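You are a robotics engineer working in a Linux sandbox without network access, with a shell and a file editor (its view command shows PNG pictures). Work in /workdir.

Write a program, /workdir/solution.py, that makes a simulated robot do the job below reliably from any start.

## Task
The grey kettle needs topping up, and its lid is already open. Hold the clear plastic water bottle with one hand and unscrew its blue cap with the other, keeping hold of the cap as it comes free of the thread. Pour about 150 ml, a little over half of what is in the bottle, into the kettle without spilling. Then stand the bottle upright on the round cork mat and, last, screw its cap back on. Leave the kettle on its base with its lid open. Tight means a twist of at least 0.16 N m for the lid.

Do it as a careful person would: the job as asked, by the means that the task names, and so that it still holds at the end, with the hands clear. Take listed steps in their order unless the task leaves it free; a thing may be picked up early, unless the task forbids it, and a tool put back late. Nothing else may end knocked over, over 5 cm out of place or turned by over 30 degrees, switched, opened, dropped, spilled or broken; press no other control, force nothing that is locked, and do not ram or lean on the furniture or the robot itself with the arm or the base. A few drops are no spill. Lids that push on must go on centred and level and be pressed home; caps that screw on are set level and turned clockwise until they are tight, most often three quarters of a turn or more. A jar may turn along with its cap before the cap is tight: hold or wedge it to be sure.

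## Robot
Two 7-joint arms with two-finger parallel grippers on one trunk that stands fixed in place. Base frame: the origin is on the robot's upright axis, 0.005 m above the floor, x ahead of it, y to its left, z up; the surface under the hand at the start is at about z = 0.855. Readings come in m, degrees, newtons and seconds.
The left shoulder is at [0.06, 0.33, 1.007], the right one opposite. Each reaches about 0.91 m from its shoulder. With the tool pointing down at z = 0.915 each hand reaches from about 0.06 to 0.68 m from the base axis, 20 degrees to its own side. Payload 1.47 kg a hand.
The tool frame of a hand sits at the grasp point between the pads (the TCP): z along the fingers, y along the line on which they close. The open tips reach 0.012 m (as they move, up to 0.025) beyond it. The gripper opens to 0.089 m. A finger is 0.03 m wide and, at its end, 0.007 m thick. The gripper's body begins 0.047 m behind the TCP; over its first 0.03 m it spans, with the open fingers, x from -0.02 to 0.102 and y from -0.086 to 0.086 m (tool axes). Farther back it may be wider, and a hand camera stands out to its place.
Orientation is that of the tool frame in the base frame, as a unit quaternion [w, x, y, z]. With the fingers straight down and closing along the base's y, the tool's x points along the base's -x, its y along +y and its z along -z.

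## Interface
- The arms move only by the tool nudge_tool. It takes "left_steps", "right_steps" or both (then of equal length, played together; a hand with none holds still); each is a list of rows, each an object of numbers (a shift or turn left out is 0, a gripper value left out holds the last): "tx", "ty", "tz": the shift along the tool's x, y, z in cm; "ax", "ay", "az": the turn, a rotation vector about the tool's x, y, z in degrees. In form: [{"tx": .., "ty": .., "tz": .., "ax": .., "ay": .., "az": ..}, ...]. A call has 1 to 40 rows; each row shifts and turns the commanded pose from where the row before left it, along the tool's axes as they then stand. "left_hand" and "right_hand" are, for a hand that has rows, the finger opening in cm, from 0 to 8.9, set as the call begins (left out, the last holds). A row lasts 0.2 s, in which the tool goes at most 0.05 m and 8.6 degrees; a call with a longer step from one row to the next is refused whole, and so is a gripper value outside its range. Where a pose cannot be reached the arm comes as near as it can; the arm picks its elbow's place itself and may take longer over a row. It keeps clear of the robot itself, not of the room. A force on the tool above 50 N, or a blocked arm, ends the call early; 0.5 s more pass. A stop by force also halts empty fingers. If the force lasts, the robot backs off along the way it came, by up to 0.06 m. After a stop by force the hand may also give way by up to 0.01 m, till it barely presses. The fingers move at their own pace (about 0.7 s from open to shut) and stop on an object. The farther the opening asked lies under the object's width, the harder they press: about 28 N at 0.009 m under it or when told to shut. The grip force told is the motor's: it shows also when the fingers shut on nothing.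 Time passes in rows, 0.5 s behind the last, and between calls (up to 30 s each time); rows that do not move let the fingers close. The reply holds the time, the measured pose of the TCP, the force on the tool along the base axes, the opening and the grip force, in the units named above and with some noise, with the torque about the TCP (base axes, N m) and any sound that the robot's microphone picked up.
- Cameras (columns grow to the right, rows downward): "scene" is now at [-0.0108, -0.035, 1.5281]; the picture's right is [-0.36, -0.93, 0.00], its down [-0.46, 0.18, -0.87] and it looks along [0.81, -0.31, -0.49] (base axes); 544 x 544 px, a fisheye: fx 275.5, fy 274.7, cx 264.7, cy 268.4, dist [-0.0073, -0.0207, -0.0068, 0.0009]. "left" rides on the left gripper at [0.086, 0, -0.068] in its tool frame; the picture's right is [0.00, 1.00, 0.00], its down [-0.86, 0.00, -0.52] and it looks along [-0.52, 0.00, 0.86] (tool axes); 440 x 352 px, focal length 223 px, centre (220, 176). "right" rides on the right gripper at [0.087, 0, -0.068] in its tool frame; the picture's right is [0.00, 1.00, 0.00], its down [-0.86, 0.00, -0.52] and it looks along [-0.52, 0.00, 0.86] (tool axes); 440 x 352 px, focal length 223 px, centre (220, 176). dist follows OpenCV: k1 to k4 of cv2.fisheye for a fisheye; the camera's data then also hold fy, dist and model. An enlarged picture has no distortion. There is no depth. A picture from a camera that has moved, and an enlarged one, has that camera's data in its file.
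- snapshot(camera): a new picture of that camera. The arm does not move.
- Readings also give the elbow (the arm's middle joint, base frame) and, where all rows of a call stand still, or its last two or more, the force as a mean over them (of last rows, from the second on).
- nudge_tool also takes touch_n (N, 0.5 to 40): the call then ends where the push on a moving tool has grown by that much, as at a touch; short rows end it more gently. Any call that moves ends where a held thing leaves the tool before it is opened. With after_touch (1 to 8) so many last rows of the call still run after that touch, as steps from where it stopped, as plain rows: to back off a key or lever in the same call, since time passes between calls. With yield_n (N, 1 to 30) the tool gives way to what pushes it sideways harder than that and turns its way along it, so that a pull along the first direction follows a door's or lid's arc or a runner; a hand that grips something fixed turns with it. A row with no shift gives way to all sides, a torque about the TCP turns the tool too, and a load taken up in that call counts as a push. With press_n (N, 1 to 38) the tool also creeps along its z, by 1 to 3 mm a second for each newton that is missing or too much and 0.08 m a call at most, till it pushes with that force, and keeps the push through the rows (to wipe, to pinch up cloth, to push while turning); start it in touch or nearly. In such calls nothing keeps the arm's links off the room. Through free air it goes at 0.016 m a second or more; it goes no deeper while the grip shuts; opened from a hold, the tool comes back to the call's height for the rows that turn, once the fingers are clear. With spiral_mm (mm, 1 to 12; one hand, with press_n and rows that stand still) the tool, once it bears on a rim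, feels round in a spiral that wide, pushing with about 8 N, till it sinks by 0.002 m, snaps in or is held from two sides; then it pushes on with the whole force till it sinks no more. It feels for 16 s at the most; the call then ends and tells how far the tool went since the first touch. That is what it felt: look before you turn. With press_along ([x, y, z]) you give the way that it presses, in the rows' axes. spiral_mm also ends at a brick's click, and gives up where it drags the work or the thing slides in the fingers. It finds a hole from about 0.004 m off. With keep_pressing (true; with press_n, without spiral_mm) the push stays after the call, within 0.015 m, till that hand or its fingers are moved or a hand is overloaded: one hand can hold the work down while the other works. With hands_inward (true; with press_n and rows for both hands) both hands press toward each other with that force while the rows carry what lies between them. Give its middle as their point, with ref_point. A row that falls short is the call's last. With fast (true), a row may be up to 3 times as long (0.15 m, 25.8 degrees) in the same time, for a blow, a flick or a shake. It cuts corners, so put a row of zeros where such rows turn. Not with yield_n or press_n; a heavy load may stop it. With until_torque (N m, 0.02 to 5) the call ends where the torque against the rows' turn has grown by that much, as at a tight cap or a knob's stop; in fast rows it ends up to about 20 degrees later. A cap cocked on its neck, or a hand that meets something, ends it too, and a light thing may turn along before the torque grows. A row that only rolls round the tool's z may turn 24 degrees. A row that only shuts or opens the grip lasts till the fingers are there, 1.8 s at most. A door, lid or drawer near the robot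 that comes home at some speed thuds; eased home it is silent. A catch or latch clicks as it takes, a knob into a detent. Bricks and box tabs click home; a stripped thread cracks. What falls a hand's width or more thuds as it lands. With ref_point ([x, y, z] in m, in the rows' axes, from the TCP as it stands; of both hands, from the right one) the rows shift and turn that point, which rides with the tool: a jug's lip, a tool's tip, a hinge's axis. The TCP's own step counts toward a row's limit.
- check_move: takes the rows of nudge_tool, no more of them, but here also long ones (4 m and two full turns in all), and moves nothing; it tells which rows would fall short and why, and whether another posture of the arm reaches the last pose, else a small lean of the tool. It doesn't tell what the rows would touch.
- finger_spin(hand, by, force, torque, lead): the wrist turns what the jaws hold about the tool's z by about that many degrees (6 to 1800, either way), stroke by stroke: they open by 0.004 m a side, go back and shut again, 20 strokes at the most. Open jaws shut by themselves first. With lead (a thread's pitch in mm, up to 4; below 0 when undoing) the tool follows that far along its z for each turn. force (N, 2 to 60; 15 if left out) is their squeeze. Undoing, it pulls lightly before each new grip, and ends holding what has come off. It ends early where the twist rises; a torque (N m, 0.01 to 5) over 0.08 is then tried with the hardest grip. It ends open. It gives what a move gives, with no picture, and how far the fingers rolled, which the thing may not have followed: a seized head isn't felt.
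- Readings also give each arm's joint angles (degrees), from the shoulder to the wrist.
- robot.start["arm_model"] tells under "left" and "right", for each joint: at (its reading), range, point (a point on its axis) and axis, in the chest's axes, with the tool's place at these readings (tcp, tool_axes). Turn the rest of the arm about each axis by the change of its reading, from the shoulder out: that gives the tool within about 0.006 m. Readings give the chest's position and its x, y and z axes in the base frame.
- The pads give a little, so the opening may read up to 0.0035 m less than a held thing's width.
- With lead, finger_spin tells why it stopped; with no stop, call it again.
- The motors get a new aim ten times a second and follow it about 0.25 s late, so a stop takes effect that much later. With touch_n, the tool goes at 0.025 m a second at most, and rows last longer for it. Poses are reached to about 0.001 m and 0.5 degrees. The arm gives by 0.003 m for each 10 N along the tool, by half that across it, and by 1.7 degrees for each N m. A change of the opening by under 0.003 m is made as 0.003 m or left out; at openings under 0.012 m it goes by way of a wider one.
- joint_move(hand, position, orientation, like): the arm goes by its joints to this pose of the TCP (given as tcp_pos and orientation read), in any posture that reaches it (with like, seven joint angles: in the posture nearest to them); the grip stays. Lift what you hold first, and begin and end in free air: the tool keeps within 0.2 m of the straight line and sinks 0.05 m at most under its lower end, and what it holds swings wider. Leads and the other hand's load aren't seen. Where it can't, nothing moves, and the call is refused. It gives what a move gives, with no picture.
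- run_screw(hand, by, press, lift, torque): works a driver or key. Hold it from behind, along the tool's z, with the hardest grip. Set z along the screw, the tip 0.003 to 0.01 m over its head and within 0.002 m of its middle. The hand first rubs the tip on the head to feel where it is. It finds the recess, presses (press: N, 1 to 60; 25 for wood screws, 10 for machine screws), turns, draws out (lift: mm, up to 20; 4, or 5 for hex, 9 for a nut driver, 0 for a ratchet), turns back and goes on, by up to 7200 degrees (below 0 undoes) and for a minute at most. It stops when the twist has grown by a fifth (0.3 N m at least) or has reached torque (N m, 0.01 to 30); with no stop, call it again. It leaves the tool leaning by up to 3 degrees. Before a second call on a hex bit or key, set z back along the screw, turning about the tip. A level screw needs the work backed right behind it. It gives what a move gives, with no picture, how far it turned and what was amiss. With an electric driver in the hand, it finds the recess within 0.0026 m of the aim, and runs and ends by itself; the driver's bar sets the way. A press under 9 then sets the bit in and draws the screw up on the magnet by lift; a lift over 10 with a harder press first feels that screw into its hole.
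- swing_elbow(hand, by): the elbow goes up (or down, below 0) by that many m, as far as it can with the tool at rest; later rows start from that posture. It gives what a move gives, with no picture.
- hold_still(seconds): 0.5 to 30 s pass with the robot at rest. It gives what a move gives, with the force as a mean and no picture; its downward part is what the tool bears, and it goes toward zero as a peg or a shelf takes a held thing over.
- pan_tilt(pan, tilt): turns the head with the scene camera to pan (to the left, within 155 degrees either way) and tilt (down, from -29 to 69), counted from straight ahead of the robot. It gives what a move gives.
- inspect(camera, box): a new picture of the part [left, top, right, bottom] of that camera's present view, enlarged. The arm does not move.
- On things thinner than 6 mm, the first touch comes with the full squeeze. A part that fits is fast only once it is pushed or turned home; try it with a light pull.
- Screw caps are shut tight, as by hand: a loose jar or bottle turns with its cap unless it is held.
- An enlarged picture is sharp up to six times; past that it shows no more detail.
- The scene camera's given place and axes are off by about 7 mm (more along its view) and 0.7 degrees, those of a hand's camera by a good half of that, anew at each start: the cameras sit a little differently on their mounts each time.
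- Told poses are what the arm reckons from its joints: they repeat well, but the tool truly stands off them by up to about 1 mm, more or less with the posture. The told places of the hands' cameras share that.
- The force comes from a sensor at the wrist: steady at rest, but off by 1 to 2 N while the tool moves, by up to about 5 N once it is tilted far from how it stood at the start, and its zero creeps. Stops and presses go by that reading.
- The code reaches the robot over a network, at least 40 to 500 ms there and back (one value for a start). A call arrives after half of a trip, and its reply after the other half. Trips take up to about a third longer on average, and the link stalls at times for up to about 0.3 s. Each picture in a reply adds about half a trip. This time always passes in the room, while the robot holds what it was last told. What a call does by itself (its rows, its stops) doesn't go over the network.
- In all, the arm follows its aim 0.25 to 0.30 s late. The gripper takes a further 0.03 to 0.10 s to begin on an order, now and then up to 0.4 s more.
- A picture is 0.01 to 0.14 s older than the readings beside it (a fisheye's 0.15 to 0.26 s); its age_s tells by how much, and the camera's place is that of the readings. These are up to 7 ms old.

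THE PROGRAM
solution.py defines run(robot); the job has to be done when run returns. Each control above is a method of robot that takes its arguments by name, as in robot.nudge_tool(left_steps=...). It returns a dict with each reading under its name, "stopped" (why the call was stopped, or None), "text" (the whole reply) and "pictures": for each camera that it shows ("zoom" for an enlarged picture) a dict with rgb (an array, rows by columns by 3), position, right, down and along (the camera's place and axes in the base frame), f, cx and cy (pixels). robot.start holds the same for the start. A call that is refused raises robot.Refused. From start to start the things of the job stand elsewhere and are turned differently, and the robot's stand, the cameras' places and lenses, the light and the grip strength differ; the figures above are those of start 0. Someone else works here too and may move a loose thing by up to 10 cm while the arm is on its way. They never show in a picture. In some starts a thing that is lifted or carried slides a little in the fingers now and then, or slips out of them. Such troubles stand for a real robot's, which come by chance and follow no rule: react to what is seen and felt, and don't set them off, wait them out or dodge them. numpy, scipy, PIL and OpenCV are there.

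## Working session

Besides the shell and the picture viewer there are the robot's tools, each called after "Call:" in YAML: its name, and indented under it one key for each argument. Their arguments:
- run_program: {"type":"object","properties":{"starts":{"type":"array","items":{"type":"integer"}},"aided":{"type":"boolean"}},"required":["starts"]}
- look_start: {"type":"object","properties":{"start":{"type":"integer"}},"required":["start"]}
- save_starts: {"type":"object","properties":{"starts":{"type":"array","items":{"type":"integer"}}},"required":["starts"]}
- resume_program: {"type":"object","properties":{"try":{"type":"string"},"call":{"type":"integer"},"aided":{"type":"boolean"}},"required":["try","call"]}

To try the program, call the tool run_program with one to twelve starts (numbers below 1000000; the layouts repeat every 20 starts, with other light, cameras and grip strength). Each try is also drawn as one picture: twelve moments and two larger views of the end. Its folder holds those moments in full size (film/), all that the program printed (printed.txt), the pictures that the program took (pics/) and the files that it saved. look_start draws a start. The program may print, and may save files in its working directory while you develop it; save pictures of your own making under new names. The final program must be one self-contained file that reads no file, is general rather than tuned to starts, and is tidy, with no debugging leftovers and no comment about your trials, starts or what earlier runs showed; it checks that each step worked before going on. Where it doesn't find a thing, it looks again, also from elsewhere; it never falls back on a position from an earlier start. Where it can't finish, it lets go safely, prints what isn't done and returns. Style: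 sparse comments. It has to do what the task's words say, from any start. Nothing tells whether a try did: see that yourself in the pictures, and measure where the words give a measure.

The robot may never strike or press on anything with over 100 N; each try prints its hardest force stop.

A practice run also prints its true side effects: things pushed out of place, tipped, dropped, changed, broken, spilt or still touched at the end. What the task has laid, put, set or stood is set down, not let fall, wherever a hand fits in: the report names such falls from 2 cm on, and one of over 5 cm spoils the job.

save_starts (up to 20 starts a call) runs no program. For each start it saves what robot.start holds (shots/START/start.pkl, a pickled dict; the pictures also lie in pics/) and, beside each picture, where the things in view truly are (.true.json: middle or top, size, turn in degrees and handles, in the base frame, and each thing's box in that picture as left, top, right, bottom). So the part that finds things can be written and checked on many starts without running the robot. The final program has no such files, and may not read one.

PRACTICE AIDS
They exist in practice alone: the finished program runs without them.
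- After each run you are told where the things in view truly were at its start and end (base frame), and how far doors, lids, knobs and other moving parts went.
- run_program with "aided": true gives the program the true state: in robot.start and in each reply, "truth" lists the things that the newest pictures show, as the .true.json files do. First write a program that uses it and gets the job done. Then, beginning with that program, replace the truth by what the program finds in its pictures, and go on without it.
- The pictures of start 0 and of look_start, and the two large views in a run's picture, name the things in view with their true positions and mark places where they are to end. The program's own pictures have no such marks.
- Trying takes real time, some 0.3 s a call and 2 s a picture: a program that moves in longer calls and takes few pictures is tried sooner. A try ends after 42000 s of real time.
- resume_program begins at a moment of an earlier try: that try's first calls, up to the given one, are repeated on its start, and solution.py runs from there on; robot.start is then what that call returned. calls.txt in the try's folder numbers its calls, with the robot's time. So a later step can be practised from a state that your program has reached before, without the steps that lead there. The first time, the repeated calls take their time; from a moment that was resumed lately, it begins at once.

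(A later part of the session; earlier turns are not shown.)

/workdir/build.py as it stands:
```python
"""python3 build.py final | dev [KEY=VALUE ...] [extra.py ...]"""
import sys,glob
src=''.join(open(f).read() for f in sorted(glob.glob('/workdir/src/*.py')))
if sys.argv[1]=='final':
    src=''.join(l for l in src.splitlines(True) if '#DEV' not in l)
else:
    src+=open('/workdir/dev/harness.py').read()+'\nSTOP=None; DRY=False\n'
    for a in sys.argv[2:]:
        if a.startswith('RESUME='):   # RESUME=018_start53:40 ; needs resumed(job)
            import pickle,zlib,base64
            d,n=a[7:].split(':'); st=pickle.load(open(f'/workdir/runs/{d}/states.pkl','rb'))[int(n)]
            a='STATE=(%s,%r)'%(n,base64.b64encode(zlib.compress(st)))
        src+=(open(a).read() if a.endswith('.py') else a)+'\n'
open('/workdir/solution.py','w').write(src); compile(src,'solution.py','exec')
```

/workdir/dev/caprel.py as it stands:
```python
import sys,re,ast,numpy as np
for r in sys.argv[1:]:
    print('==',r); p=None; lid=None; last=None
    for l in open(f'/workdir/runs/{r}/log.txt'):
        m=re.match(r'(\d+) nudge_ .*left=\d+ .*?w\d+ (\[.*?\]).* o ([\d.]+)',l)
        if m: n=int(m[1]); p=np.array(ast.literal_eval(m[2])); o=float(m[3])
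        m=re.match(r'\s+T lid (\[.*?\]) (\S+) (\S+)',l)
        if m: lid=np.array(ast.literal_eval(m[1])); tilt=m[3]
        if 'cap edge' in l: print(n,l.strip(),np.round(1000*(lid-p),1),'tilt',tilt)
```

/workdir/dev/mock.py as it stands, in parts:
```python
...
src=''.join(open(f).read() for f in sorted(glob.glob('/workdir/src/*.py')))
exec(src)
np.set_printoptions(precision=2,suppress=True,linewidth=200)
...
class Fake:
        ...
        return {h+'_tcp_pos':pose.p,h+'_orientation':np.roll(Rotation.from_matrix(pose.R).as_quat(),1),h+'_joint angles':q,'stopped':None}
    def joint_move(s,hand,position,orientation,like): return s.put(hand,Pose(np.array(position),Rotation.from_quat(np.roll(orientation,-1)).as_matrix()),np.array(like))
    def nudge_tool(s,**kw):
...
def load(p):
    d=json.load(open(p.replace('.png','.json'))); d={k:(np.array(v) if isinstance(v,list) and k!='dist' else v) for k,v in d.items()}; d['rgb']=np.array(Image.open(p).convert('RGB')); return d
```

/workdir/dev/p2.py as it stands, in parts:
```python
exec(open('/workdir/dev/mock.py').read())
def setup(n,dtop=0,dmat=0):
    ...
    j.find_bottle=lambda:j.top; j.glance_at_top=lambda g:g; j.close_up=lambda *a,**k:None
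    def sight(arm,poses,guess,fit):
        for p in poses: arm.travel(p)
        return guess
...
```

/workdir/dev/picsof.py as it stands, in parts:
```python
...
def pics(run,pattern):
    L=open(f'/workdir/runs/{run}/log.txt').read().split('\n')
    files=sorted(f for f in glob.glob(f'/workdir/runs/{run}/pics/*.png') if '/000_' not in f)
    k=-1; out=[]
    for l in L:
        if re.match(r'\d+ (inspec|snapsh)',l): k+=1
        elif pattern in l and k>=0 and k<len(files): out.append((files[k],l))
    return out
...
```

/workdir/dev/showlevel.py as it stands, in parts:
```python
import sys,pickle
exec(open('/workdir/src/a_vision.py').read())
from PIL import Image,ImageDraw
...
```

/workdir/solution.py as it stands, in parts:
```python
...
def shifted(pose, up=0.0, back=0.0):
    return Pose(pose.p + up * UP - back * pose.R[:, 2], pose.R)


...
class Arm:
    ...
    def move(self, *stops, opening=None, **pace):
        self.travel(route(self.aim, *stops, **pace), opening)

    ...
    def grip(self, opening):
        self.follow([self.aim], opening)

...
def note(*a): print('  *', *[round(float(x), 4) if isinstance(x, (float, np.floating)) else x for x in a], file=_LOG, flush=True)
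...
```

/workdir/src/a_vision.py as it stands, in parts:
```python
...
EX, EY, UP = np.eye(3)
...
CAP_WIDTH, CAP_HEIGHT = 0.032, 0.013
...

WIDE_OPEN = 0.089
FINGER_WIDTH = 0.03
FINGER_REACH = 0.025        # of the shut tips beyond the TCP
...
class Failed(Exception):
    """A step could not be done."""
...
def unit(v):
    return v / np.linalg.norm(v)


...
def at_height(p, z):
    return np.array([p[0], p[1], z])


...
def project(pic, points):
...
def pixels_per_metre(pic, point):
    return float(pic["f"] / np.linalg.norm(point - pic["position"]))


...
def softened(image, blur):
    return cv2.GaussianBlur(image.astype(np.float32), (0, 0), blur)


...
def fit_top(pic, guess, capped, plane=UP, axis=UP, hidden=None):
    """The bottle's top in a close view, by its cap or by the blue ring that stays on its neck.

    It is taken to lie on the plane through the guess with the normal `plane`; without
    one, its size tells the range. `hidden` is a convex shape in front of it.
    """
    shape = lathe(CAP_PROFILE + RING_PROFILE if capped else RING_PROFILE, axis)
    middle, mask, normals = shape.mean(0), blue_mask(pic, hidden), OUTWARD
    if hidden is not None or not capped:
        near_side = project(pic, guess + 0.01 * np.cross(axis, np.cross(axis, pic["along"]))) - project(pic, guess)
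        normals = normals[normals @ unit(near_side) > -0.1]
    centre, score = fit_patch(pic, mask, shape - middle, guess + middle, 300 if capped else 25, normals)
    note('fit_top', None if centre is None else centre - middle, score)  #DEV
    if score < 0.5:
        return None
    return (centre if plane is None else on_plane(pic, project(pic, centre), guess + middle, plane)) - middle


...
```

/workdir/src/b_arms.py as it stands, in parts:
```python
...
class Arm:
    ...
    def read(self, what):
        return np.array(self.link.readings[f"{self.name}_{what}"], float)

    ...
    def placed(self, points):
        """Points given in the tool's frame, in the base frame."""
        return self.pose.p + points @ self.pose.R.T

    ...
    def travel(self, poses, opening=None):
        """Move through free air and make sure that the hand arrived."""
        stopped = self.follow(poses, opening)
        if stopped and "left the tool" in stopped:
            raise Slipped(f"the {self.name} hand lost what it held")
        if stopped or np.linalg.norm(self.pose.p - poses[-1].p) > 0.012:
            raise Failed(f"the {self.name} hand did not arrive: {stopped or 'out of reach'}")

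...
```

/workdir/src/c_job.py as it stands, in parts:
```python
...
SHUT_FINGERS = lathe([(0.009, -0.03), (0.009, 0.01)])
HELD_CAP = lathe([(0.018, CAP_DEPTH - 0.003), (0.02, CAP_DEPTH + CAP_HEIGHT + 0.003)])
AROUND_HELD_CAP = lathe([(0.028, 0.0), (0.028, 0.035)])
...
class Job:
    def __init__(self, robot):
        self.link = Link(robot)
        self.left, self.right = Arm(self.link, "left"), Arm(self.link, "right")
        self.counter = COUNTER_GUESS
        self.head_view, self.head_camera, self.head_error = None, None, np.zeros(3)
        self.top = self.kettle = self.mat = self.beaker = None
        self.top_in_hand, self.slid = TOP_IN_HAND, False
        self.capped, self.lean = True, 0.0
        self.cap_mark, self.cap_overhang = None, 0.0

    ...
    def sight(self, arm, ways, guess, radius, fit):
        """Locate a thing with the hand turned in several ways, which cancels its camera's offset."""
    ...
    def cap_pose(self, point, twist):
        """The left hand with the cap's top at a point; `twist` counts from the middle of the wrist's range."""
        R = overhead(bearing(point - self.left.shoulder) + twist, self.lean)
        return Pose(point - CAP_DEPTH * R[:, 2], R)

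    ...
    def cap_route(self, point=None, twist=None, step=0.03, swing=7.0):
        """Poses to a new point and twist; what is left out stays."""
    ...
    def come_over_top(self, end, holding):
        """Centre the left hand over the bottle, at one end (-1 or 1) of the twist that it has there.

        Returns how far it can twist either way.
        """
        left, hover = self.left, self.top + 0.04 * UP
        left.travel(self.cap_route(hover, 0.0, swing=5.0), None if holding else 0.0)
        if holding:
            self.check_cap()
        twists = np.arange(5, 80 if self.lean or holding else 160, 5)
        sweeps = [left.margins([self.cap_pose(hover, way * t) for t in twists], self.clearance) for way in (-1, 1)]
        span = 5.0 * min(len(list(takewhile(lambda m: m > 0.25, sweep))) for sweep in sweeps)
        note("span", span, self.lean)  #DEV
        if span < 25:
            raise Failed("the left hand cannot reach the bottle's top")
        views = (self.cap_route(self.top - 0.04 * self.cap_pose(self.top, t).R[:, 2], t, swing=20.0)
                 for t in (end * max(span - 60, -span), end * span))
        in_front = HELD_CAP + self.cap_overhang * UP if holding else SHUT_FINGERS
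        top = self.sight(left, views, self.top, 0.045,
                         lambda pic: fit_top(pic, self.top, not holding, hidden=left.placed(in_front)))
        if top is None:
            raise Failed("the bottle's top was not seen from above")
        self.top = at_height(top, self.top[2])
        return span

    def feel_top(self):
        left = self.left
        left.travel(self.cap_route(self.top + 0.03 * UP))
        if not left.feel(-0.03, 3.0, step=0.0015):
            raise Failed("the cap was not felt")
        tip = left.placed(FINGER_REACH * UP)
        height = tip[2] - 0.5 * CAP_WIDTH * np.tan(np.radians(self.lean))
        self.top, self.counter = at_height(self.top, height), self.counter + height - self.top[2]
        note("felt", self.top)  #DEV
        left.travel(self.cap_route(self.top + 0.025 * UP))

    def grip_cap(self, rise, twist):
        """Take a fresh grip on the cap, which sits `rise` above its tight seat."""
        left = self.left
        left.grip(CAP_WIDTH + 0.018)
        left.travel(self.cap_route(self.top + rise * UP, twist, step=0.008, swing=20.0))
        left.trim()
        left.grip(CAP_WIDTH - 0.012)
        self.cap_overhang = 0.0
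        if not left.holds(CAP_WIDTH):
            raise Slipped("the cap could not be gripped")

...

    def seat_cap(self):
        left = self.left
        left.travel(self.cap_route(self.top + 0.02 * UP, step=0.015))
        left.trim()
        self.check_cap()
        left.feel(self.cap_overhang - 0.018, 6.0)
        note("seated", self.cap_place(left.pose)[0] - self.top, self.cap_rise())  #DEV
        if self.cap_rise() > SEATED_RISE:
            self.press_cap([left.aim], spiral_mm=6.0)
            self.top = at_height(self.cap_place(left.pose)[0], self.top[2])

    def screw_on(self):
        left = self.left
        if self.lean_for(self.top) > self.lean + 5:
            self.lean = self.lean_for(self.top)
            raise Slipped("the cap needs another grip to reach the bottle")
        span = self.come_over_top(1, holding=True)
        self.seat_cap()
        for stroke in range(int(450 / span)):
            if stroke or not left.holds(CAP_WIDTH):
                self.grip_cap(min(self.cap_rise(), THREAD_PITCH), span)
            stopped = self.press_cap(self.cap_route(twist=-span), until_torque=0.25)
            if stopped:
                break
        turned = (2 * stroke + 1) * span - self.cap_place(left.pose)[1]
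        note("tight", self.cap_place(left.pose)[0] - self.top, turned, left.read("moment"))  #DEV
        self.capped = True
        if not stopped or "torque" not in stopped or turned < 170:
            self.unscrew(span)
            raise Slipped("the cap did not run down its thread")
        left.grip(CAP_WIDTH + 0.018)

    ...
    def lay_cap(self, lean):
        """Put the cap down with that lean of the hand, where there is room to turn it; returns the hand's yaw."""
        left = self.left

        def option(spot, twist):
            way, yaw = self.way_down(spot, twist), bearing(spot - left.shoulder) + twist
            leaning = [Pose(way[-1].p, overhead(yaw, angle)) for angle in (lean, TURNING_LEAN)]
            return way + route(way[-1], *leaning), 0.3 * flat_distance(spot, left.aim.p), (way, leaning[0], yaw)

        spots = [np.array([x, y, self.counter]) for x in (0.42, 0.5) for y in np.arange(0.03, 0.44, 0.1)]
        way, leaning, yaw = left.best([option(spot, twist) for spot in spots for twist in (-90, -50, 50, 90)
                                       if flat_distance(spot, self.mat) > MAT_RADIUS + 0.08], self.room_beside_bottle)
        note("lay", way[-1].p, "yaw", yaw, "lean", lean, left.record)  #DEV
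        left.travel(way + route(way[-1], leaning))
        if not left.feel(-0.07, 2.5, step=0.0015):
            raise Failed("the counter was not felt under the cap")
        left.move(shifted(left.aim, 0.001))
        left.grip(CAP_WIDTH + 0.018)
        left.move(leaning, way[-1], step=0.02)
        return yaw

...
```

View /tmp/m1.png

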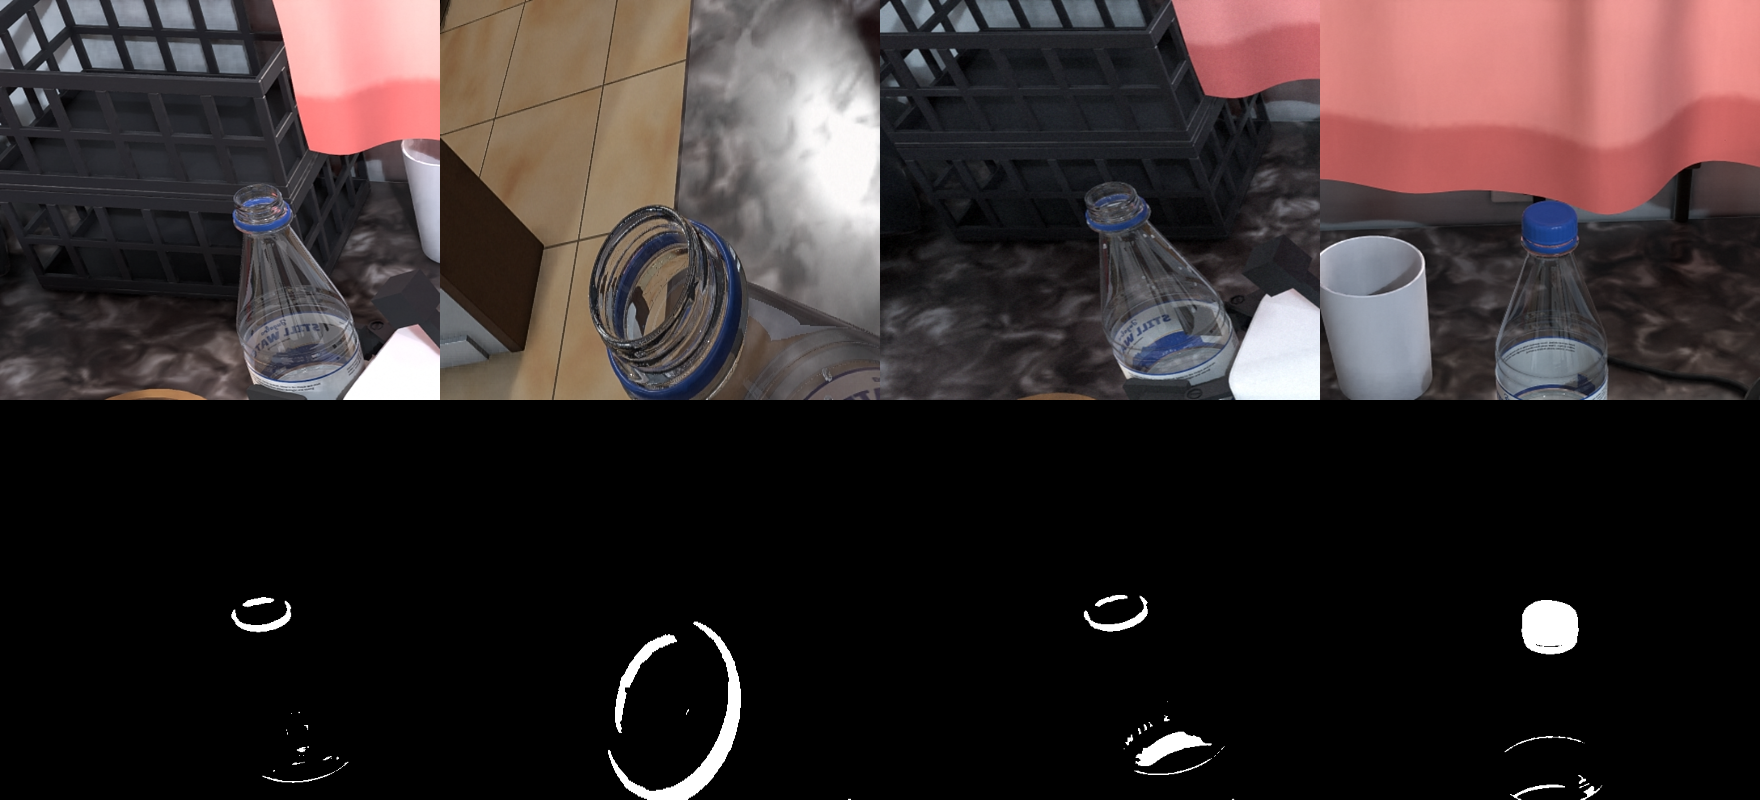

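```bash
cd /workdir && cat > dev/th.py <<'E'
"""regression of the ring fit in head close-ups: true score vs best other blob"""
import os,re
src0=open('/workdir/dev/mock.py').read()
import sys
FLOOR=sys.argv[1]
exec(src0.replace("exec(src)","exec(src.replace('softened(mask, blur * scale), 1.5 * blur * scale * normals','softened(mask, max(%s,blur * scale)), 1.5 * max(%s,blur * scale) * normals'))"%(FLOOR,FLOOR)))
_mo=match_outline; ALL=[]
def match_outline(*a): ALL.append(_mo(*a)); return ALL[-1]
T=[];F=[]
for d in sorted(glob.glob('/workdir/runs/02[45]_*')):
    L=open(d+'/log.txt').read().split('\n'); S=pickle.load(open(d+'/states.pkl','rb'))
    files=sorted(f for f in glob.glob(d+'/pics/*.png') if '/000_' not in f); k=-1
    for l in L:
        m=re.match(r'(\d+) (inspec|snapsh)',l)
        if m: k+=1; n=int(m[1])
        elif '* hold' in l:
            st=pickle.loads(S[n-1]); _,p,R=st['right']['aim']; pic=load(files[k]); pic['position']=pic['position']+st['job']['head_error']
            _,lp,lR=st['left']['aim']; g=p+R@st['job']['top_in_hand']; ALL.clear(); fit_top(pic,g,False,R[:,1],unit(g-p),lp+AROUND_HELD_CAP@lR.T)
            if not ALL: print('none',files[k]); continue
            c,s=max(ALL,key=lambda a:a[1]); T.append(s)
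            F.append((max([b for a,b in ALL if np.linalg.norm(project(pic,a)-project(pic,c))>.02*pixels_per_metre(pic,c)],default=0),files[k]))
print(FLOOR,len(T),'true',np.percentile(T,[0,2,10,50]),'false',np.percentile([f[0] for f in F],[50,90,98,100]),sorted(F)[-3:])
E
(OMP_NUM_THREADS=1 python3 dev/th.py 0 & OMP_NUM_THREADS=1 python3 dev/th.py 1.0; wait)
```

```text
0 207 true [0.57 0.61 0.65 0.75] false [0.25 0.34 0.4  0.43] [(np.float32(0.4139301), '/workdir/runs/025_start117/pics/084_zoom.png'), (np.float32(0.42192352), '/workdir/runs/025_start115/pics/068_zoom.png'), (np.float32(0.42721742), '/workdir/runs/025_start115/pics/074_zoom.png')]
1.0 207 true [0.63 0.7  0.74 0.8 ] false [0.3  0.44 0.51 0.53] [(np.float32(0.52138233), '/workdir/runs/025_start117/pics/068_zoom.png'), (np.float32(0.5256953), '/workdir/runs/024_start105/pics/092_zoom.png'), (np.float32(0.5284229), '/workdir/runs/025_start115/pics/068_zoom.png')]
```

```bash
cd /workdir && python3 - <<'E'
s=open('src/a_vision.py').read()
s=s.replace("    if score < 0.5:\n        return None\n","    if score < 0.48:\n        return None\n")
open('src/a_vision.py','w').write(s)
s=open('src/c_job.py').read()
a=s.index("        views = (self.cap_route(self.top - 0.04"); b=s.index("    def feel_top(self):")
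s=s[:a]+'''        in_front = HELD_CAP + self.cap_overhang * UP if holding else SHUT_FINGERS
        for short_of_end in np.array([(60, 0), (100, 30), (140, 70)]):
            views = (self.cap_route(self.top - 0.04 * self.cap_pose(self.top, t).R[:, 2], t, swing=20.0)
                     for t in end * np.maximum(span - short_of_end, -span))
            top = self.sight(left, views, self.top, 0.045,
                             lambda pic: fit_top(pic, self.top, not holding, hidden=left.placed(in_front)))
            if top is not None:
                self.top = at_height(top, self.top[2])
                return span
        raise Failed("the bottle's top was not seen from above")

'''+s[b:]
s=s.replace('''    def seat_cap(self):
        left = self.left
        left.travel(self.cap_route(self.top + 0.02 * UP, step=0.015))''','''    def seat_cap(self, twist):
        left = self.left
        left.travel(self.cap_route(self.top + 0.02 * UP, twist, step=0.015))''')
s=s.replace("self.seat_cap()","self.seat_cap(span)")
s=s.replace('"""Centre the left hand over the bottle, at one end (-1 or 1) of the twist that it has there.','"""Locate the bottle\'s top from above, near one end (-1 or 1) of the left hand\'s twist.')
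open('src/c_job.py','w').write(s)
E
sed -i 's/def sight(arm,poses,guess,fit)/def sight(arm,poses,guess,radius,fit)/' dev/p2.py; python3 dev/p2.py | awk '{print $1,$0~/ok/?"ok":$0}' | tr '\n' ' '
python3 build.py dev DRY=True "SCEN={6:'slide'}" dev/scen.py; python3 dev/caprel.py 025_start128 025_start119;  grep -E "\* (pick|lay|seated|overhang|tight|EMUL)|left the tool|heard" runs/025_start{128,113,114,116}/log.txt | sed -e 's/ F .*!!//' | cut -c14-150
```

```text
0 ok 1 ok 2 ok 3 ok 4 ok 5 ok 6 ok 7 ok 8 ok 10 ok 11 ok 12 ok 13 ok 14 ok 15 ok 16 ok 17 ok 18 ok 19 ok == 025_start128
32 * cap edge 0.0601 [ -0.2  -0.8 -17.5] tilt 1
36 * cap edge 0.0869 [1.1 0.3 2.8] tilt 1
63 * cap edge 0.0662 [ -2.2 -13.7 -22.4] tilt 180
98 * cap edge 0.0554 [  6.  -11.7 -13. ] tilt 90
123 * cap edge 0.059 [  0.9  -1.  -18.9] tilt 0
142 * cap edge 0.059 [  1.1  -0.6 -19. ] tilt 0
179 * cap edge 0.0589 [  1.1  -0.3 -18.6] tilt 0
185 * cap edge 0.0614 [  0.6  -0.1 -17.1] tilt 1
== 025_start119
32 * cap edge 0.05 [  0.5   0.2 -17.8] tilt 0
36 * cap edge 0.0521 [ -0.1   0.5 -15.7] tilt 1
66 * cap edge 0.0205 [  3.4   0.5 -52.8] tilt 0
80 * cap edge 0.0535 [  1.4  -1.1 -14.6] tilt 0
83 * cap edge 0.0535 [ -1.2   0.7 -14.6] tilt 1
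90 * cap edge 0.0538 [ -0.6  -0.7 -14.3] tilt 0
t128/log.txt:  * lay [0.42   0.23   0.9425] yaw -105.5495 lean 0.0 0.9374
t128/log.txt:  * pick [0.4402 0.2657 0.8605] [-0.1736 -0.9848 -0.    ] lean 55.0 twist -90.3695 0.8996
t128/log.txt:  * overhang 0.01
t128/log.txt:  * lay [0.5    0.23   0.9425] yaw -62.8262 lean -35.0 0.9791
t128/log.txt:  * pick [0.5017 0.252  0.8605] [-0.5    0.866  0.   ] lean 55.0 twist -49.9588 0.9445
t128/log.txt:  * overhang 0.0096
t128/log.txt:  * lay [0.5    0.23   0.9425] yaw -62.8262 lean -35.0 0.9934
t128/log.txt:  * pick [0.492  0.2377 0.8605] [0. 0. 1.] lean 0.0 twist -15.0 0.9833
t128/log.txt:  * overhang 0.0014
t128/log.txt:  * EMULATE come_over_top
t128/log.txt:  * overhang now -0.001
t128/log.txt:  * seated [ 0.0007 -0.0005  0.0093] 0.0103
t128/log.txt:  * tight [-0.0004 -0.0006 -0.0002] 264.5472 [-0.04  0.11 -0.26]
t113/log.txt:  * overhang now -0.0049
t113/log.txt:  * seated [ 0.0001 -0.0005  0.0044] 0.0093
t113/log.txt:  * tight [0.0014 0.0025 0.0011] 265.8264 [ 0.02 -0.03 -0.27]
t113/log.txt:  * EMULATE screw_on
t114/log.txt:  * overhang now -0.0037
t114/log.txt:  * seated [ 0.0007 -0.0005 -0.0011] 0.0026
t114/log.txt:  * tight [-0.0002 -0.0012 -0.0012] 264.0414 [-0.03  0.16 -0.25]
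t114/log.txt:  * EMULATE screw_on
t116/log.txt:  * overhang now -0.0026
t116/log.txt:  * seated [ 0.0006 -0.0004  0.    ] 0.0026
t116/log.txt:  * tight [ 0.0003 -0.0014 -0.0005] 264.9542 [ 0.03  0.04 -0.19]
```

Call:
run_program:
  starts: [122,126,120,124,125,127,130,131,132,133,134,135]
  aided: true

```text
start 122: the program ran to its end; ended at 113 s after 84 calls; force stops 0; side effects: none; picture: runs/026_start122/film.png
truly, at the start (base frame, m): large water bottle middle [0.535, 0.06, 0.994], turned 9.0 degrees; kettle middle [0.571, -0.252, 0.983], turned -92.0 degrees; cork trivet middle [0.332, 0.112, 0.875], turned -60.0 degrees; lid middle [0.535, 0.06, 1.116], turned 9.0 degrees; kettle lid middle [0.571, -0.274, 1.141], turned to 82.0 degrees (shut 0.0, open 82.0); kettle switch middle [0.474, -0.273, 0.907], turned to 0.0 degrees (shut 0.0, open 14.0)
truly, at the end (base frame, m): large water bottle middle [0.326, 0.115, 1.006], turned 29.0 degrees; kettle middle [0.571, -0.252, 0.983], turned -92.0 degrees; cork trivet middle [0.332, 0.112, 0.875], turned -60.0 degrees; lid middle [0.326, 0.115, 1.128], turned -37.0 degrees; water heater igniter button middle [0.666, 0.592, 1.389], slid to -0.0 (shut 0.0, open 0.002); water heater knob middle [0.662, 0.687, 1.389], turned to 0.0 degrees (shut 0.0, open 170.0); kettle lid middle [0.571, -0.274, 1.141], turned to 82.0 degrees (shut 0.0, open 82.0); water heater gas cock middle [0.786, 0.525, 1.214], turned to -0.0 degrees (shut 0.0, open 90.0)
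truly, parts that move: kettle lid turns from 0 (shut) to 82 (open) degrees: 82 at the start, 82 to 82 on the way, 82 at the end; kettle switch turns from 0 (shut) to 14 (open) degrees: 0 at the start, 0 to 0 on the way, 0 at the end; water heater igniter button slides from 0 (shut) to 2 (open) mm: -0 at the start, -0 to -0 on the way, -0 at the end; water heater gas cock turns from 0 (shut) to 90 (open) degrees: -0 at the start, -0 to -0 on the way, -0 at the end; kitchen top drawer slides from 0 (shut) to 384 (open) mm: 0 at the start, 0 to 0 on the way, 0 at the end; cooker gas cock turns from 0 (shut) to 90 (open) degrees: 90 at the start, 90 to 90 on the way, 90 at the end; water heater knob turns from 0 (shut) to 170 (open) degrees: 0 at the start, 0 to 0 on the way, 0 at the end
SCEN 2 None

start 126: the program ran to its end; ended at 124 s after 95 calls; force stops 0; side effects: none; picture: runs/026_start126/film.png
truly, at the start (base frame, m): large water bottle middle [0.576, 0.298, 0.991], turned 15.0 degrees; kettle middle [0.659, -0.181, 0.98], turned -90.0 degrees; cork trivet middle [0.395, 0.088, 0.872], turned 30.0 degrees; lid middle [0.576, 0.298, 1.113], turned 15.0 degrees; kettle lid middle [0.659, -0.202, 1.139], turned to 82.0 degrees (shut 0.0, open 82.0)
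truly, at the end (base frame, m): large water bottle middle [0.39, 0.098, 1.003], turned 16.0 degrees; kettle middle [0.659, -0.181, 0.98], turned -90.0 degrees; cork trivet middle [0.395, 0.088, 0.872], turned 30.0 degrees; lid middle [0.39, 0.098, 1.126], turned -51.0 degrees; kettle lid middle [0.659, -0.202, 1.139], turned to 82.0 degrees (shut 0.0, open 82.0); kettle switch middle [0.562, -0.205, 0.904], turned to 0.0 degrees (shut 0.0, open 14.0); water heater igniter button middle [0.724, 0.665, 1.386], slid to -0.0 (shut 0.0, open 0.002)
truly, parts that move: kettle lid turns from 0 (shut) to 82 (open) degrees: 82 at the start, 82 to 82 on the way, 82 at the end; water heater igniter button slides from 0 (shut) to 2 (open) mm: -0 at the start, -0 to -0 on the way, -0 at the end; water heater gas cock turns from 0 (shut) to 90 (open) degrees: -0 at the start, -0 to -0 on the way, -0 at the end; kettle switch turns from 0 (shut) to 14 (open) degrees: 0 at the start, 0 to 0 on the way, 0 at the end; kitchen top drawer slides from 0 (shut) to 384 (open) mm: 0 at the start, 0 to 0 on the way, 0 at the end
SCEN 6 slide

start 120: the program ran to its end; ended at 171 s after 94 calls; force stops 0; side effects: none; picture: runs/026_start120/film.png
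truly, at the start (base frame, m): large water bottle middle [0.549, -0.025, 0.984], turned -75.0 degrees; kettle middle [0.565, -0.309, 0.973], turned -93.0 degrees; cork trivet middle [0.407, 0.201, 0.865], turned -28.0 degrees; lid middle [0.549, -0.025, 1.106], turned -75.0 degrees; kettle lid middle [0.565, -0.331, 1.131], turned to 82.0 degrees (shut 0.0, open 82.0)
truly, at the end (base frame, m): large water bottle middle [0.409, 0.198, 0.996], turned -44.0 degrees; kettle middle [0.565, -0.309, 0.973], turned -93.0 degrees; cork trivet middle [0.407, 0.201, 0.865], turned -28.0 degrees; lid middle [0.409, 0.198, 1.118], turned -43.0 degrees; water heater igniter button middle [0.685, 0.531, 1.379], slid to -0.0 (shut 0.0, open 0.002); plastic beaker middle [0.655, 0.07, 0.919], turned -93.0 degrees; water heater knob middle [0.684, 0.626, 1.379], turned to 0.0 degrees (shut 0.0, open 170.0); flower pot middle [0.435, 0.749, 1.025], turned -93.0 degrees; water heater pilot gas button middle [0.694, 0.686, 1.379], slid to -0.0 (shut 0.0, open 0.002)
truly, parts that move: kettle lid turns from 0 (shut) to 82 (open) degrees: 82 at the start, 82 to 82 on the way, 82 at the end; water heater igniter button slides from 0 (shut) to 2 (open) mm: -0 at the start, -0 to -0 on the way, -0 at the end; water heater knob turns from 0 (shut) to 170 (open) degrees: 0 at the start, 0 to 0 on the way, 0 at the end; kettle switch turns from 0 (shut) to 14 (open) degrees: 0 at the start, 0 to 0 on the way, 0 at the end; water heater pilot gas button slides from 0 (shut) to 2 (open) mm: -0 at the start, -0 to -0 on the way, -0 at the end; cooker gas cock turns from 0 (shut) to 90 (open) degrees: 90 at the start, 90 to 90 on the way, 90 at the end; kitchen top drawer slides from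 0 (shut) to 384 (open) mm: 0 at the start, 0 to 0 on the way, 0 at the end; water heater gas cock turns from 0 (shut) to 90 (open) degrees: -0 at the start, -0 to -0 on the way, -0 at the end
SCEN 0 None

start 124: the program ran to its end; ended at 130 s after 83 calls; force stops 0; side effects: none; picture: runs/026_start124/film.png
truly, at the start (base frame, m): large water bottle middle [0.422, -0.032, 0.982], turned -53.0 degrees; kettle middle [0.658, -0.17, 0.971], turned -87.0 degrees; cork trivet middle [0.416, 0.214, 0.863], turned 126.0 degrees; lid middle [0.422, -0.032, 1.104], turned -53.0 degrees; kettle lid middle [0.66, -0.192, 1.129], turned to 82.0 degrees (shut 0.0, open 82.0)
truly, at the end (base frame, m): large water bottle middle [0.419, 0.212, 0.994], turned -49.0 degrees; kettle middle [0.658, -0.17, 0.971], turned -87.0 degrees; cork trivet middle [0.416, 0.214, 0.863], turned 126.0 degrees; lid middle [0.419, 0.212, 1.116], turned -61.0 degrees; kettle lid middle [0.66, -0.192, 1.129], turned to 82.0 degrees (shut 0.0, open 82.0)
truly, parts that move: kettle lid turns from 0 (shut) to 82 (open) degrees: 82 at the start, 82 to 82 on the way, 82 at the end; water heater igniter button slides from 0 (shut) to 2 (open) mm: -0 at the start, -0 to -0 on the way, -0 at the end; kettle switch turns from 0 (shut) to 14 (open) degrees: 0 at the start, 0 to 0 on the way, 0 at the end; kitchen top drawer slides from 0 (shut) to 384 (open) mm: 0 at the start, 0 to 0 on the way, 0 at the end; kitchen third drawer slides from 0 (shut) to 384 (open) mm: 0 at the start, 0 to 0 on the way, 0 at the end
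SCEN 4 None

start 125: the program ran to its end; ended at 120 s after 85 calls; force stops 0; side effects: none; picture: runs/026_start125/film.png
truly, at the start (base frame, m): large water bottle middle [0.504, 0.04, 0.977], turned -34.0 degrees; kettle middle [0.614, -0.165, 0.965], turned -85.0 degrees; cork trivet middle [0.548, 0.232, 0.858], turned 83.0 degrees; lid middle [0.504, 0.04, 1.099], turned -34.0 degrees; kettle lid middle [0.617, -0.187, 1.124], turned to 82.0 degrees (shut 0.0, open 82.0)
truly, at the end (base frame, m): large water bottle middle [0.552, 0.228, 0.989], turned -24.0 degrees; kettle middle [0.614, -0.165, 0.965], turned -85.0 degrees; cork trivet middle [0.549, 0.232, 0.858], turned 83.0 degrees; lid middle [0.552, 0.228, 1.111], turned -49.0 degrees; plastic beaker middle [0.728, 0.23, 0.912], turned -85.0 degrees; kettle lid middle [0.617, -0.187, 1.124], turned to 82.0 degrees (shut 0.0, open 82.0); kettle base cord middle [0.759, 0.055, 0.857]; water heater knob middle [0.595, 0.778, 1.372], turned to 0.0 degrees (shut 0.0, open 170.0); left curtain middle [0.741, -0.085, 1.47], its own corners [[0.685, 0.346, 1.025], [0.767, -0.523, 1.019], [0.786, -0.524, 1.922], [0.703, 0.336, 1.922]], 5% lying open; seedling crate middle [0.765, 0.505, 1.027], turned -85.0 degrees; water heater gas cock middle [0.737, 0.632, 1.197], turned to -0.0 degrees (shut 0.0, open 90.0)
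truly, parts that move: kettle lid turns from 0 (shut) to 82 (open) degrees: 82 at the start, 82 to 82 on the way, 82 at the end; water heater gas cock turns from 0 (shut) to 90 (open) degrees: -0 at the start, -0 to -0 on the way, -0 at the end; kettle switch turns from 0 (shut) to 14 (open) degrees: 0 at the start, 0 to 0 on the way, 0 at the end; kitchen top drawer slides from 0 (shut) to 384 (open) mm: 0 at the start, 0 to 0 on the way, 0 at the end; cooker gas cock turns from 0 (shut) to 90 (open) degrees: 90 at the start, 90 to 90 on the way, 90 at the end; kitchen third drawer slides from 0 (shut) to 384 (open) mm: 0 at the start, 0 to 0 on the way, 0 at the end; water heater knob turns from 0 (shut) to 170 (open) degrees: 0 at the start, 0 to 0 on the way, 0 at the end
SCEN 5 None

start 127: the program ran to its end; ended at 144 s after 89 calls; force stops 0; side effects: none; picture: runs/026_start127/film.png
truly, at the start (base frame, m): large water bottle middle [0.342, 0.015, 0.988], turned 92.0 degrees; kettle middle [0.577, -0.262, 0.977], turned -91.0 degrees; cork trivet middle [0.418, 0.292, 0.869], turned -60.0 degrees; lid middle [0.342, 0.015, 1.11], turned 92.0 degrees; kettle lid middle [0.577, -0.284, 1.135], turned to 82.0 degrees (shut 0.0, open 82.0)
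truly, at the end (base frame, m): large water bottle middle [0.422, 0.291, 1.0], turned 95.0 degrees; kettle middle [0.577, -0.262, 0.977], turned -91.0 degrees; cork trivet middle [0.418, 0.292, 0.869], turned -60.0 degrees; lid middle [0.422, 0.291, 1.122], turned 98.0 degrees; water heater igniter button middle [0.666, 0.582, 1.383], slid to -0.0 (shut 0.0, open 0.002); plastic beaker middle [0.738, 0.118, 0.923], turned -91.0 degrees; seedling crate middle [0.8, 0.387, 1.039], turned -91.0 degrees; flower pot middle [0.408, 0.79, 1.029], turned -91.0 degrees; water heater gas cock middle [0.786, 0.516, 1.208], turned to -0.0 degrees (shut 0.0, open 90.0)
truly, parts that move: kettle lid turns from 0 (shut) to 82 (open) degrees: 82 at the start, 82 to 82 on the way, 82 at the end; water heater igniter button slides from 0 (shut) to 2 (open) mm: -0 at the start, -0 to -0 on the way, -0 at the end; water heater knob turns from 0 (shut) to 170 (open) degrees: 0 at the start, 0 to 0 on the way, 0 at the end; water heater pilot gas button slides from 0 (shut) to 2 (open) mm: -0 at the start, -0 to -0 on the way, -0 at the end; kettle switch turns from 0 (shut) to 14 (open) degrees: 0 at the start, 0 to 0 on the way, 0 at the end; water heater gas cock turns from 0 (shut) to 90 (open) degrees: -0 at the start, -0 to -0 on the way, -0 at the end; kitchen top drawer slides from 0 (shut) to 384 (open) mm: 0 at the start, 0 to 0 on the way, 0 at the end
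SCEN 7 None

start 130: the program ran to its end; ended at 121 s after 97 calls; force stops 0; side effects: none; picture: runs/026_start130/film.png
truly, at the start (base frame, m): large water bottle middle [0.415, -0.044, 0.98], turned 45.0 degrees; kettle middle [0.643, -0.224, 0.968], turned -90.0 degrees; cork trivet middle [0.418, 0.194, 0.861], turned 172.0 degrees; lid middle [0.415, -0.044, 1.102], turned 45.0 degrees; kettle lid middle [0.644, -0.246, 1.127], turned to 82.0 degrees (shut 0.0, open 82.0)
truly, at the end (base frame, m): large water bottle middle [0.415, 0.199, 0.992], turned 47.0 degrees; kettle middle [0.643, -0.224, 0.968], turned -90.0 degrees; cork trivet middle [0.418, 0.195, 0.861], turned 172.0 degrees; lid middle [0.415, 0.199, 1.114], turned 34.0 degrees; water heater igniter button middle [0.72, 0.621, 1.375], slid to -0.0 (shut 0.0, open 0.002)
truly, parts that move: kettle lid turns from 0 (shut) to 82 (open) degrees: 82 at the start, 82 to 82 on the way, 82 at the end; water heater igniter button slides from 0 (shut) to 2 (open) mm: -0 at the start, -0 to -0 on the way, -0 at the end; kettle switch turns from 0 (shut) to 14 (open) degrees: 0 at the start, 0 to 0 on the way, 0 at the end; kitchen top drawer slides from 0 (shut) to 384 (open) mm: 0 at the start, 0 to 0 on the way, 0 at the end; kitchen third drawer slides from 0 (shut) to 384 (open) mm: 0 at the start, 0 to 0 on the way, 0 at the end; cooker gas cock turns from 0 (shut) to 90 (open) degrees: 90 at the start, 90 to 90 on the way, 90 at the end
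SCEN 10 None

start 131: the program ran to its end; ended at 191 s after 97 calls; force stops 0; side effects: none; picture: runs/026_start131/film.png
truly, at the start (base frame, m): large water bottle middle [0.567, 0.033, 0.987], turned -129.0 degrees; kettle middle [0.625, -0.224, 0.976], turned -85.0 degrees; cork trivet middle [0.426, 0.278, 0.868], turned -40.0 degrees; lid middle [0.567, 0.033, 1.109], turned -129.0 degrees; kettle lid middle [0.628, -0.246, 1.135], turned to 82.0 degrees (shut 0.0, open 82.0)
truly, at the end (base frame, m): large water bottle middle [0.42, 0.276, 0.999], turned -101.0 degrees; kettle middle [0.625, -0.224, 0.976], turned -85.0 degrees; cork trivet middle [0.426, 0.279, 0.868], turned -40.0 degrees; lid middle [0.42, 0.276, 1.121], turned -72.0 degrees; water heater igniter button middle [0.624, 0.625, 1.382], slid to -0.0 (shut 0.0, open 0.002); plastic beaker middle [0.691, 0.167, 0.922], turned -85.0 degrees; water heater gas cock middle [0.751, 0.572, 1.207], turned to -0.0 degrees (shut 0.0, open 90.0)
truly, parts that move: kettle lid turns from 0 (shut) to 82 (open) degrees: 82 at the start, 82 to 82 on the way, 82 at the end; water heater igniter button slides from 0 (shut) to 2 (open) mm: -0 at the start, -0 to -0 on the way, -0 at the end; water heater gas cock turns from 0 (shut) to 90 (open) degrees: -0 at the start, -0 to -0 on the way, -0 at the end; kettle switch turns from 0 (shut) to 14 (open) degrees: 0 at the start, 0 to 0 on the way, 0 at the end; cooker gas cock turns from 0 (shut) to 90 (open) degrees: 90 at the start, 90 to 90 on the way, 90 at the end; kitchen top drawer slides from 0 (shut) to 384 (open) mm: 0 at the start, 0 to 0 on the way, 0 at the end
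SCEN 11 None

start 132: the program ran to its end; ended at 164 s after 94 calls; force stops 0; side effects: none; picture: runs/026_start132/film.png
truly, at the start (base frame, m): large water bottle middle [0.559, 0.086, 0.979], turned 157.0 degrees; kettle middle [0.616, -0.195, 0.968], turned -91.0 degrees; cork trivet middle [0.411, 0.346, 0.86], turned 73.0 degrees; lid middle [0.559, 0.086, 1.101], turned 157.0 degrees; kettle lid middle [0.616, -0.216, 1.127], turned to 82.0 degrees (shut 0.0, open 82.0)
truly, at the end (base frame, m): large water bottle middle [0.41, 0.352, 0.991], turned -174.0 degrees; kettle middle [0.616, -0.195, 0.968], turned -91.0 degrees; cork trivet middle [0.412, 0.346, 0.86], turned 73.0 degrees; lid middle [0.41, 0.352, 1.113], turned -140.0 degrees; water heater igniter button middle [0.703, 0.65, 1.374], slid to -0.0 (shut 0.0, open 0.002); plastic beaker middle [0.735, 0.187, 0.914], turned -91.0 degrees
truly, parts that move: kettle lid turns from 0 (shut) to 82 (open) degrees: 82 at the start, 82 to 82 on the way, 82 at the end; water heater igniter button slides from 0 (shut) to 2 (open) mm: -0 at the start, -0 to -0 on the way, -0 at the end; kettle switch turns from 0 (shut) to 14 (open) degrees: 0 at the start, 0 to 0 on the way, 0 at the end; kitchen top drawer slides from 0 (shut) to 384 (open) mm: 0 at the start, 0 to 0 on the way, 0 at the end; water heater gas cock turns from 0 (shut) to 90 (open) degrees: -0 at the start, -0 to -0 on the way, -0 at the end; cooker gas cock turns from 0 (shut) to 90 (open) degrees: 90 at the start, 90 to 90 on the way, 90 at the end
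SCEN 12 None

start 133: the program ran to its end; ended at 148 s after 88 calls; force stops 0; side effects: none; picture: runs/026_start133/film.png
truly, at the start (base frame, m): large water bottle middle [0.319, 0.139, 0.993], turned -131.0 degrees; kettle middle [0.577, -0.272, 0.982], turned -94.0 degrees; cork trivet middle [0.465, 0.181, 0.874], turned 178.0 degrees; lid middle [0.319, 0.139, 1.115], turned -131.0 degrees; kettle lid middle [0.576, -0.294, 1.141], turned to 82.0 degrees (shut 0.0, open 82.0)
truly, at the end (base frame, m): large water bottle middle [0.462, 0.18, 1.005], turned -121.0 degrees; kettle middle [0.577, -0.272, 0.982], turned -94.0 degrees; cork trivet middle [0.465, 0.181, 0.874], turned 178.0 degrees; lid middle [0.462, 0.18, 1.127], turned -150.0 degrees; water heater igniter button middle [0.712, 0.565, 1.388], slid to -0.0 (shut 0.0, open 0.002); plastic beaker middle [0.737, 0.1, 0.928], turned -94.0 degrees; water heater knob middle [0.713, 0.661, 1.388], turned to 0.0 degrees (shut 0.0, open 170.0); kettle lid middle [0.576, -0.294, 1.141], turned to 82.0 degrees (shut 0.0, open 82.0); flower pot middle [0.466, 0.787, 1.034], turned -94.0 degrees
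truly, parts that move: kettle lid turns from 0 (shut) to 82 (open) degrees: 82 at the start, 82 to 82 on the way, 82 at the end; water heater knob turns from 0 (shut) to 170 (open) degrees: 0 at the start, 0 to 0 on the way, 0 at the end; kettle switch turns from 0 (shut) to 14 (open) degrees: 0 at the start, 0 to 0 on the way, 0 at the end; water heater igniter button slides from 0 (shut) to 2 (open) mm: -0 at the start, -0 to -0 on the way, -0 at the end; water heater gas cock turns from 0 (shut) to 90 (open) degrees: -0 at the start, -0 to -0 on the way, -0 at the end; kitchen top drawer slides from 0 (shut) to 384 (open) mm: 0 at the start, 0 to 0 on the way, 0 at the end; kitchen third drawer slides from 0 (shut) to 384 (open) mm: 0 at the start, 0 to 0 on the way, 0 at the end
SCEN 13 None

start 134: the program ran to its end; ended at 160 s after 95 calls; force stops 0; side effects: none; picture: runs/026_start134/film.png
truly, at the start (base frame, m): large water bottle middle [0.437, -0.111, 0.975], turned 139.0 degrees; kettle middle [0.588, -0.254, 0.964], turned -96.0 degrees; cork trivet middle [0.604, 0.198, 0.856], turned 15.0 degrees; lid middle [0.437, -0.111, 1.097], turned 139.0 degrees; kettle lid middle [0.586, -0.275, 1.123], turned to 82.0 degrees (shut 0.0, open 82.0); kettle switch middle [0.489, -0.268, 0.888], turned to 0.0 degrees (shut 0.0, open 14.0); left curtain middle [0.727, -0.199, 1.469], its own corners [[0.753, 0.235, 1.024], [0.67, -0.634, 1.018], [0.688, -0.639, 1.921], [0.769, 0.222, 1.921]], 5% lying open
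truly, at the end (base frame, m): large water bottle middle [0.604, 0.204, 0.987], turned 149.0 degrees; kettle middle [0.588, -0.254, 0.964], turned -96.0 degrees; cork trivet middle [0.604, 0.198, 0.856], turned 14.0 degrees; lid middle [0.604, 0.204, 1.109], turned -148.0 degrees; plastic beaker middle [0.84, 0.053, 0.91], turned -96.0 degrees; seedling crate middle [0.862, 0.375, 1.026], turned -96.0 degrees; water heater igniter button middle [0.744, 0.58, 1.37], slid to -0.0 (shut 0.0, open 0.002); kettle lid middle [0.586, -0.275, 1.123], turned to 82.0 degrees (shut 0.0, open 82.0); kettle base cord middle [0.771, -0.065, 0.856]; water heater gas cock middle [0.859, 0.505, 1.195], turned to -0.0 degrees (shut 0.0, open 90.0)
truly, parts that move: kettle lid turns from 0 (shut) to 82 (open) degrees: 82 at the start, 82 to 82 on the way, 82 at the end; kettle switch turns from 0 (shut) to 14 (open) degrees: 0 at the start, 0 to 0 on the way, 0 at the end; water heater igniter button slides from 0 (shut) to 2 (open) mm: -0 at the start, -0 to -0 on the way, -0 at the end; kitchen top drawer slides from 0 (shut) to 384 (open) mm: 0 at the start, 0 to 0 on the way, 0 at the end; kitchen third drawer slides from 0 (shut) to 384 (open) mm: 0 at the start, 0 to 0 on the way, 0 at the end; water heater gas cock turns from 0 (shut) to 90 (open) degrees: -0 at the start, -0 to -0 on the way, -0 at the end; cooker gas cock turns from 0 (shut) to 90 (open) degrees: 90 at the start, 90 to 90 on the way, 90 at the end
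SCEN 14 None

start 135: the program ran to its end; ended at 137 s after 84 calls; force stops 0; side effects: none; picture: runs/026_start135/film.png
truly, at the start (base frame, m): large water bottle middle [0.337, -0.038, 0.985], turned 72.0 degrees; kettle middle [0.611, -0.22, 0.974], turned -91.0 degrees; cork trivet middle [0.573, 0.23, 0.866], turned 59.0 degrees; lid middle [0.337, -0.038, 1.107], turned 72.0 degrees; kettle lid middle [0.611, -0.242, 1.132], turned to 82.0 degrees (shut 0.0, open 82.0)
truly, at the end (base frame, m): large water bottle middle [0.575, 0.231, 0.997], turned 57.0 degrees; kettle middle [0.611, -0.22, 0.974], turned -91.0 degrees; cork trivet middle [0.573, 0.23, 0.866], turned 59.0 degrees; lid middle [0.575, 0.231, 1.119], turned 81.0 degrees; plastic beaker middle [0.769, 0.16, 0.92], turned -91.0 degrees; water heater igniter button middle [0.703, 0.624, 1.38], slid to -0.0 (shut 0.0, open 0.002); seedling crate middle [0.837, 0.428, 1.036], turned -91.0 degrees; kettle lid middle [0.611, -0.242, 1.132], turned to 82.0 degrees (shut 0.0, open 82.0); kettle base cord middle [0.779, -0.017, 0.866]
truly, parts that move: kettle lid turns from 0 (shut) to 82 (open) degrees: 82 at the start, 82 to 82 on the way, 82 at the end; water heater igniter button slides from 0 (shut) to 2 (open) mm: -0 at the start, -0 to -0 on the way, -0 at the end; kettle switch turns from 0 (shut) to 14 (open) degrees: 0 at the start, 0 to 0 on the way, 0 at the end; kitchen top drawer slides from 0 (shut) to 384 (open) mm: 0 at the start, 0 to 0 on the way, 0 at the end; water heater gas cock turns from 0 (shut) to 90 (open) degrees: -0 at the start, -0 to -0 on the way, -0 at the end; cooker gas cock turns from 0 (shut) to 90 (open) degrees: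 90 at the start, 90 to 90 on the way, 90 at the end
SCEN 15 None
```

```bash
cd /workdir
python3 - <<'E'
s=open('src/c_job.py').read()
s=s.replace('''        left.move(shifted(left.aim, 0.001))
        left.grip(CAP_WIDTH + 0.018)
''','''        left.move(shifted(left.aim, 0.001))
        left.grip(CAP_WIDTH + 0.002)
        left.grip(CAP_WIDTH + 0.018)
''')
s=s.replace("CAP_WIDTH + 0.018","CAP_FREE").replace("CAP_WIDTH - 0.012","CAP_PINCH")
open('src/c_job.py','w').write(s)
s=open('src/a_vision.py').read()
s=s.replace("WIDE_OPEN = 0.089\n","WIDE_OPEN, CAP_FREE, CAP_PINCH = 0.089, 0.05, 0.02\n")
open('src/a_vision.py','w').write(s)
E
python3 build.py final && wc solution.py && awk 'length>120{print FILENAME": "FNR": "length}' solution.py; python3 - <<'E'
import re,ast
s=open('/workdir/solution.py').read(); t=ast.parse(s)
names={n.name for n in ast.walk(t) if isinstance(n,(ast.FunctionDef,ast.ClassDef))}|set(re.findall(r'\b[A-Z][A-Z_]{2,}\b',s))
print([n for n in names if len(re.findall(r'\b'+n+r'\b',s))<2]); print('note(' in s,'DRY' in s)
E
python3 -m pyflakes solution.py 2>&1 | head; grep -h -E "find_kettle|find_mat|find_beaker" runs/02[3456]_*/log.txt | awk '{k=$2; v=$NF; if(!(k in lo)||v<lo[k])lo[k]=v; n[k]++} END{for(k in lo)print k,n[k],lo[k]}'
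```

```text
 1243  6466 56724 solution.py
['INTER_LINEAR', 'BORDER_REPLICATE']
False False
python3.13: No module named pyflakes
find_mat 204 0.3648
find_kettle 259 1.4052
find_beaker 48 1.2539
```

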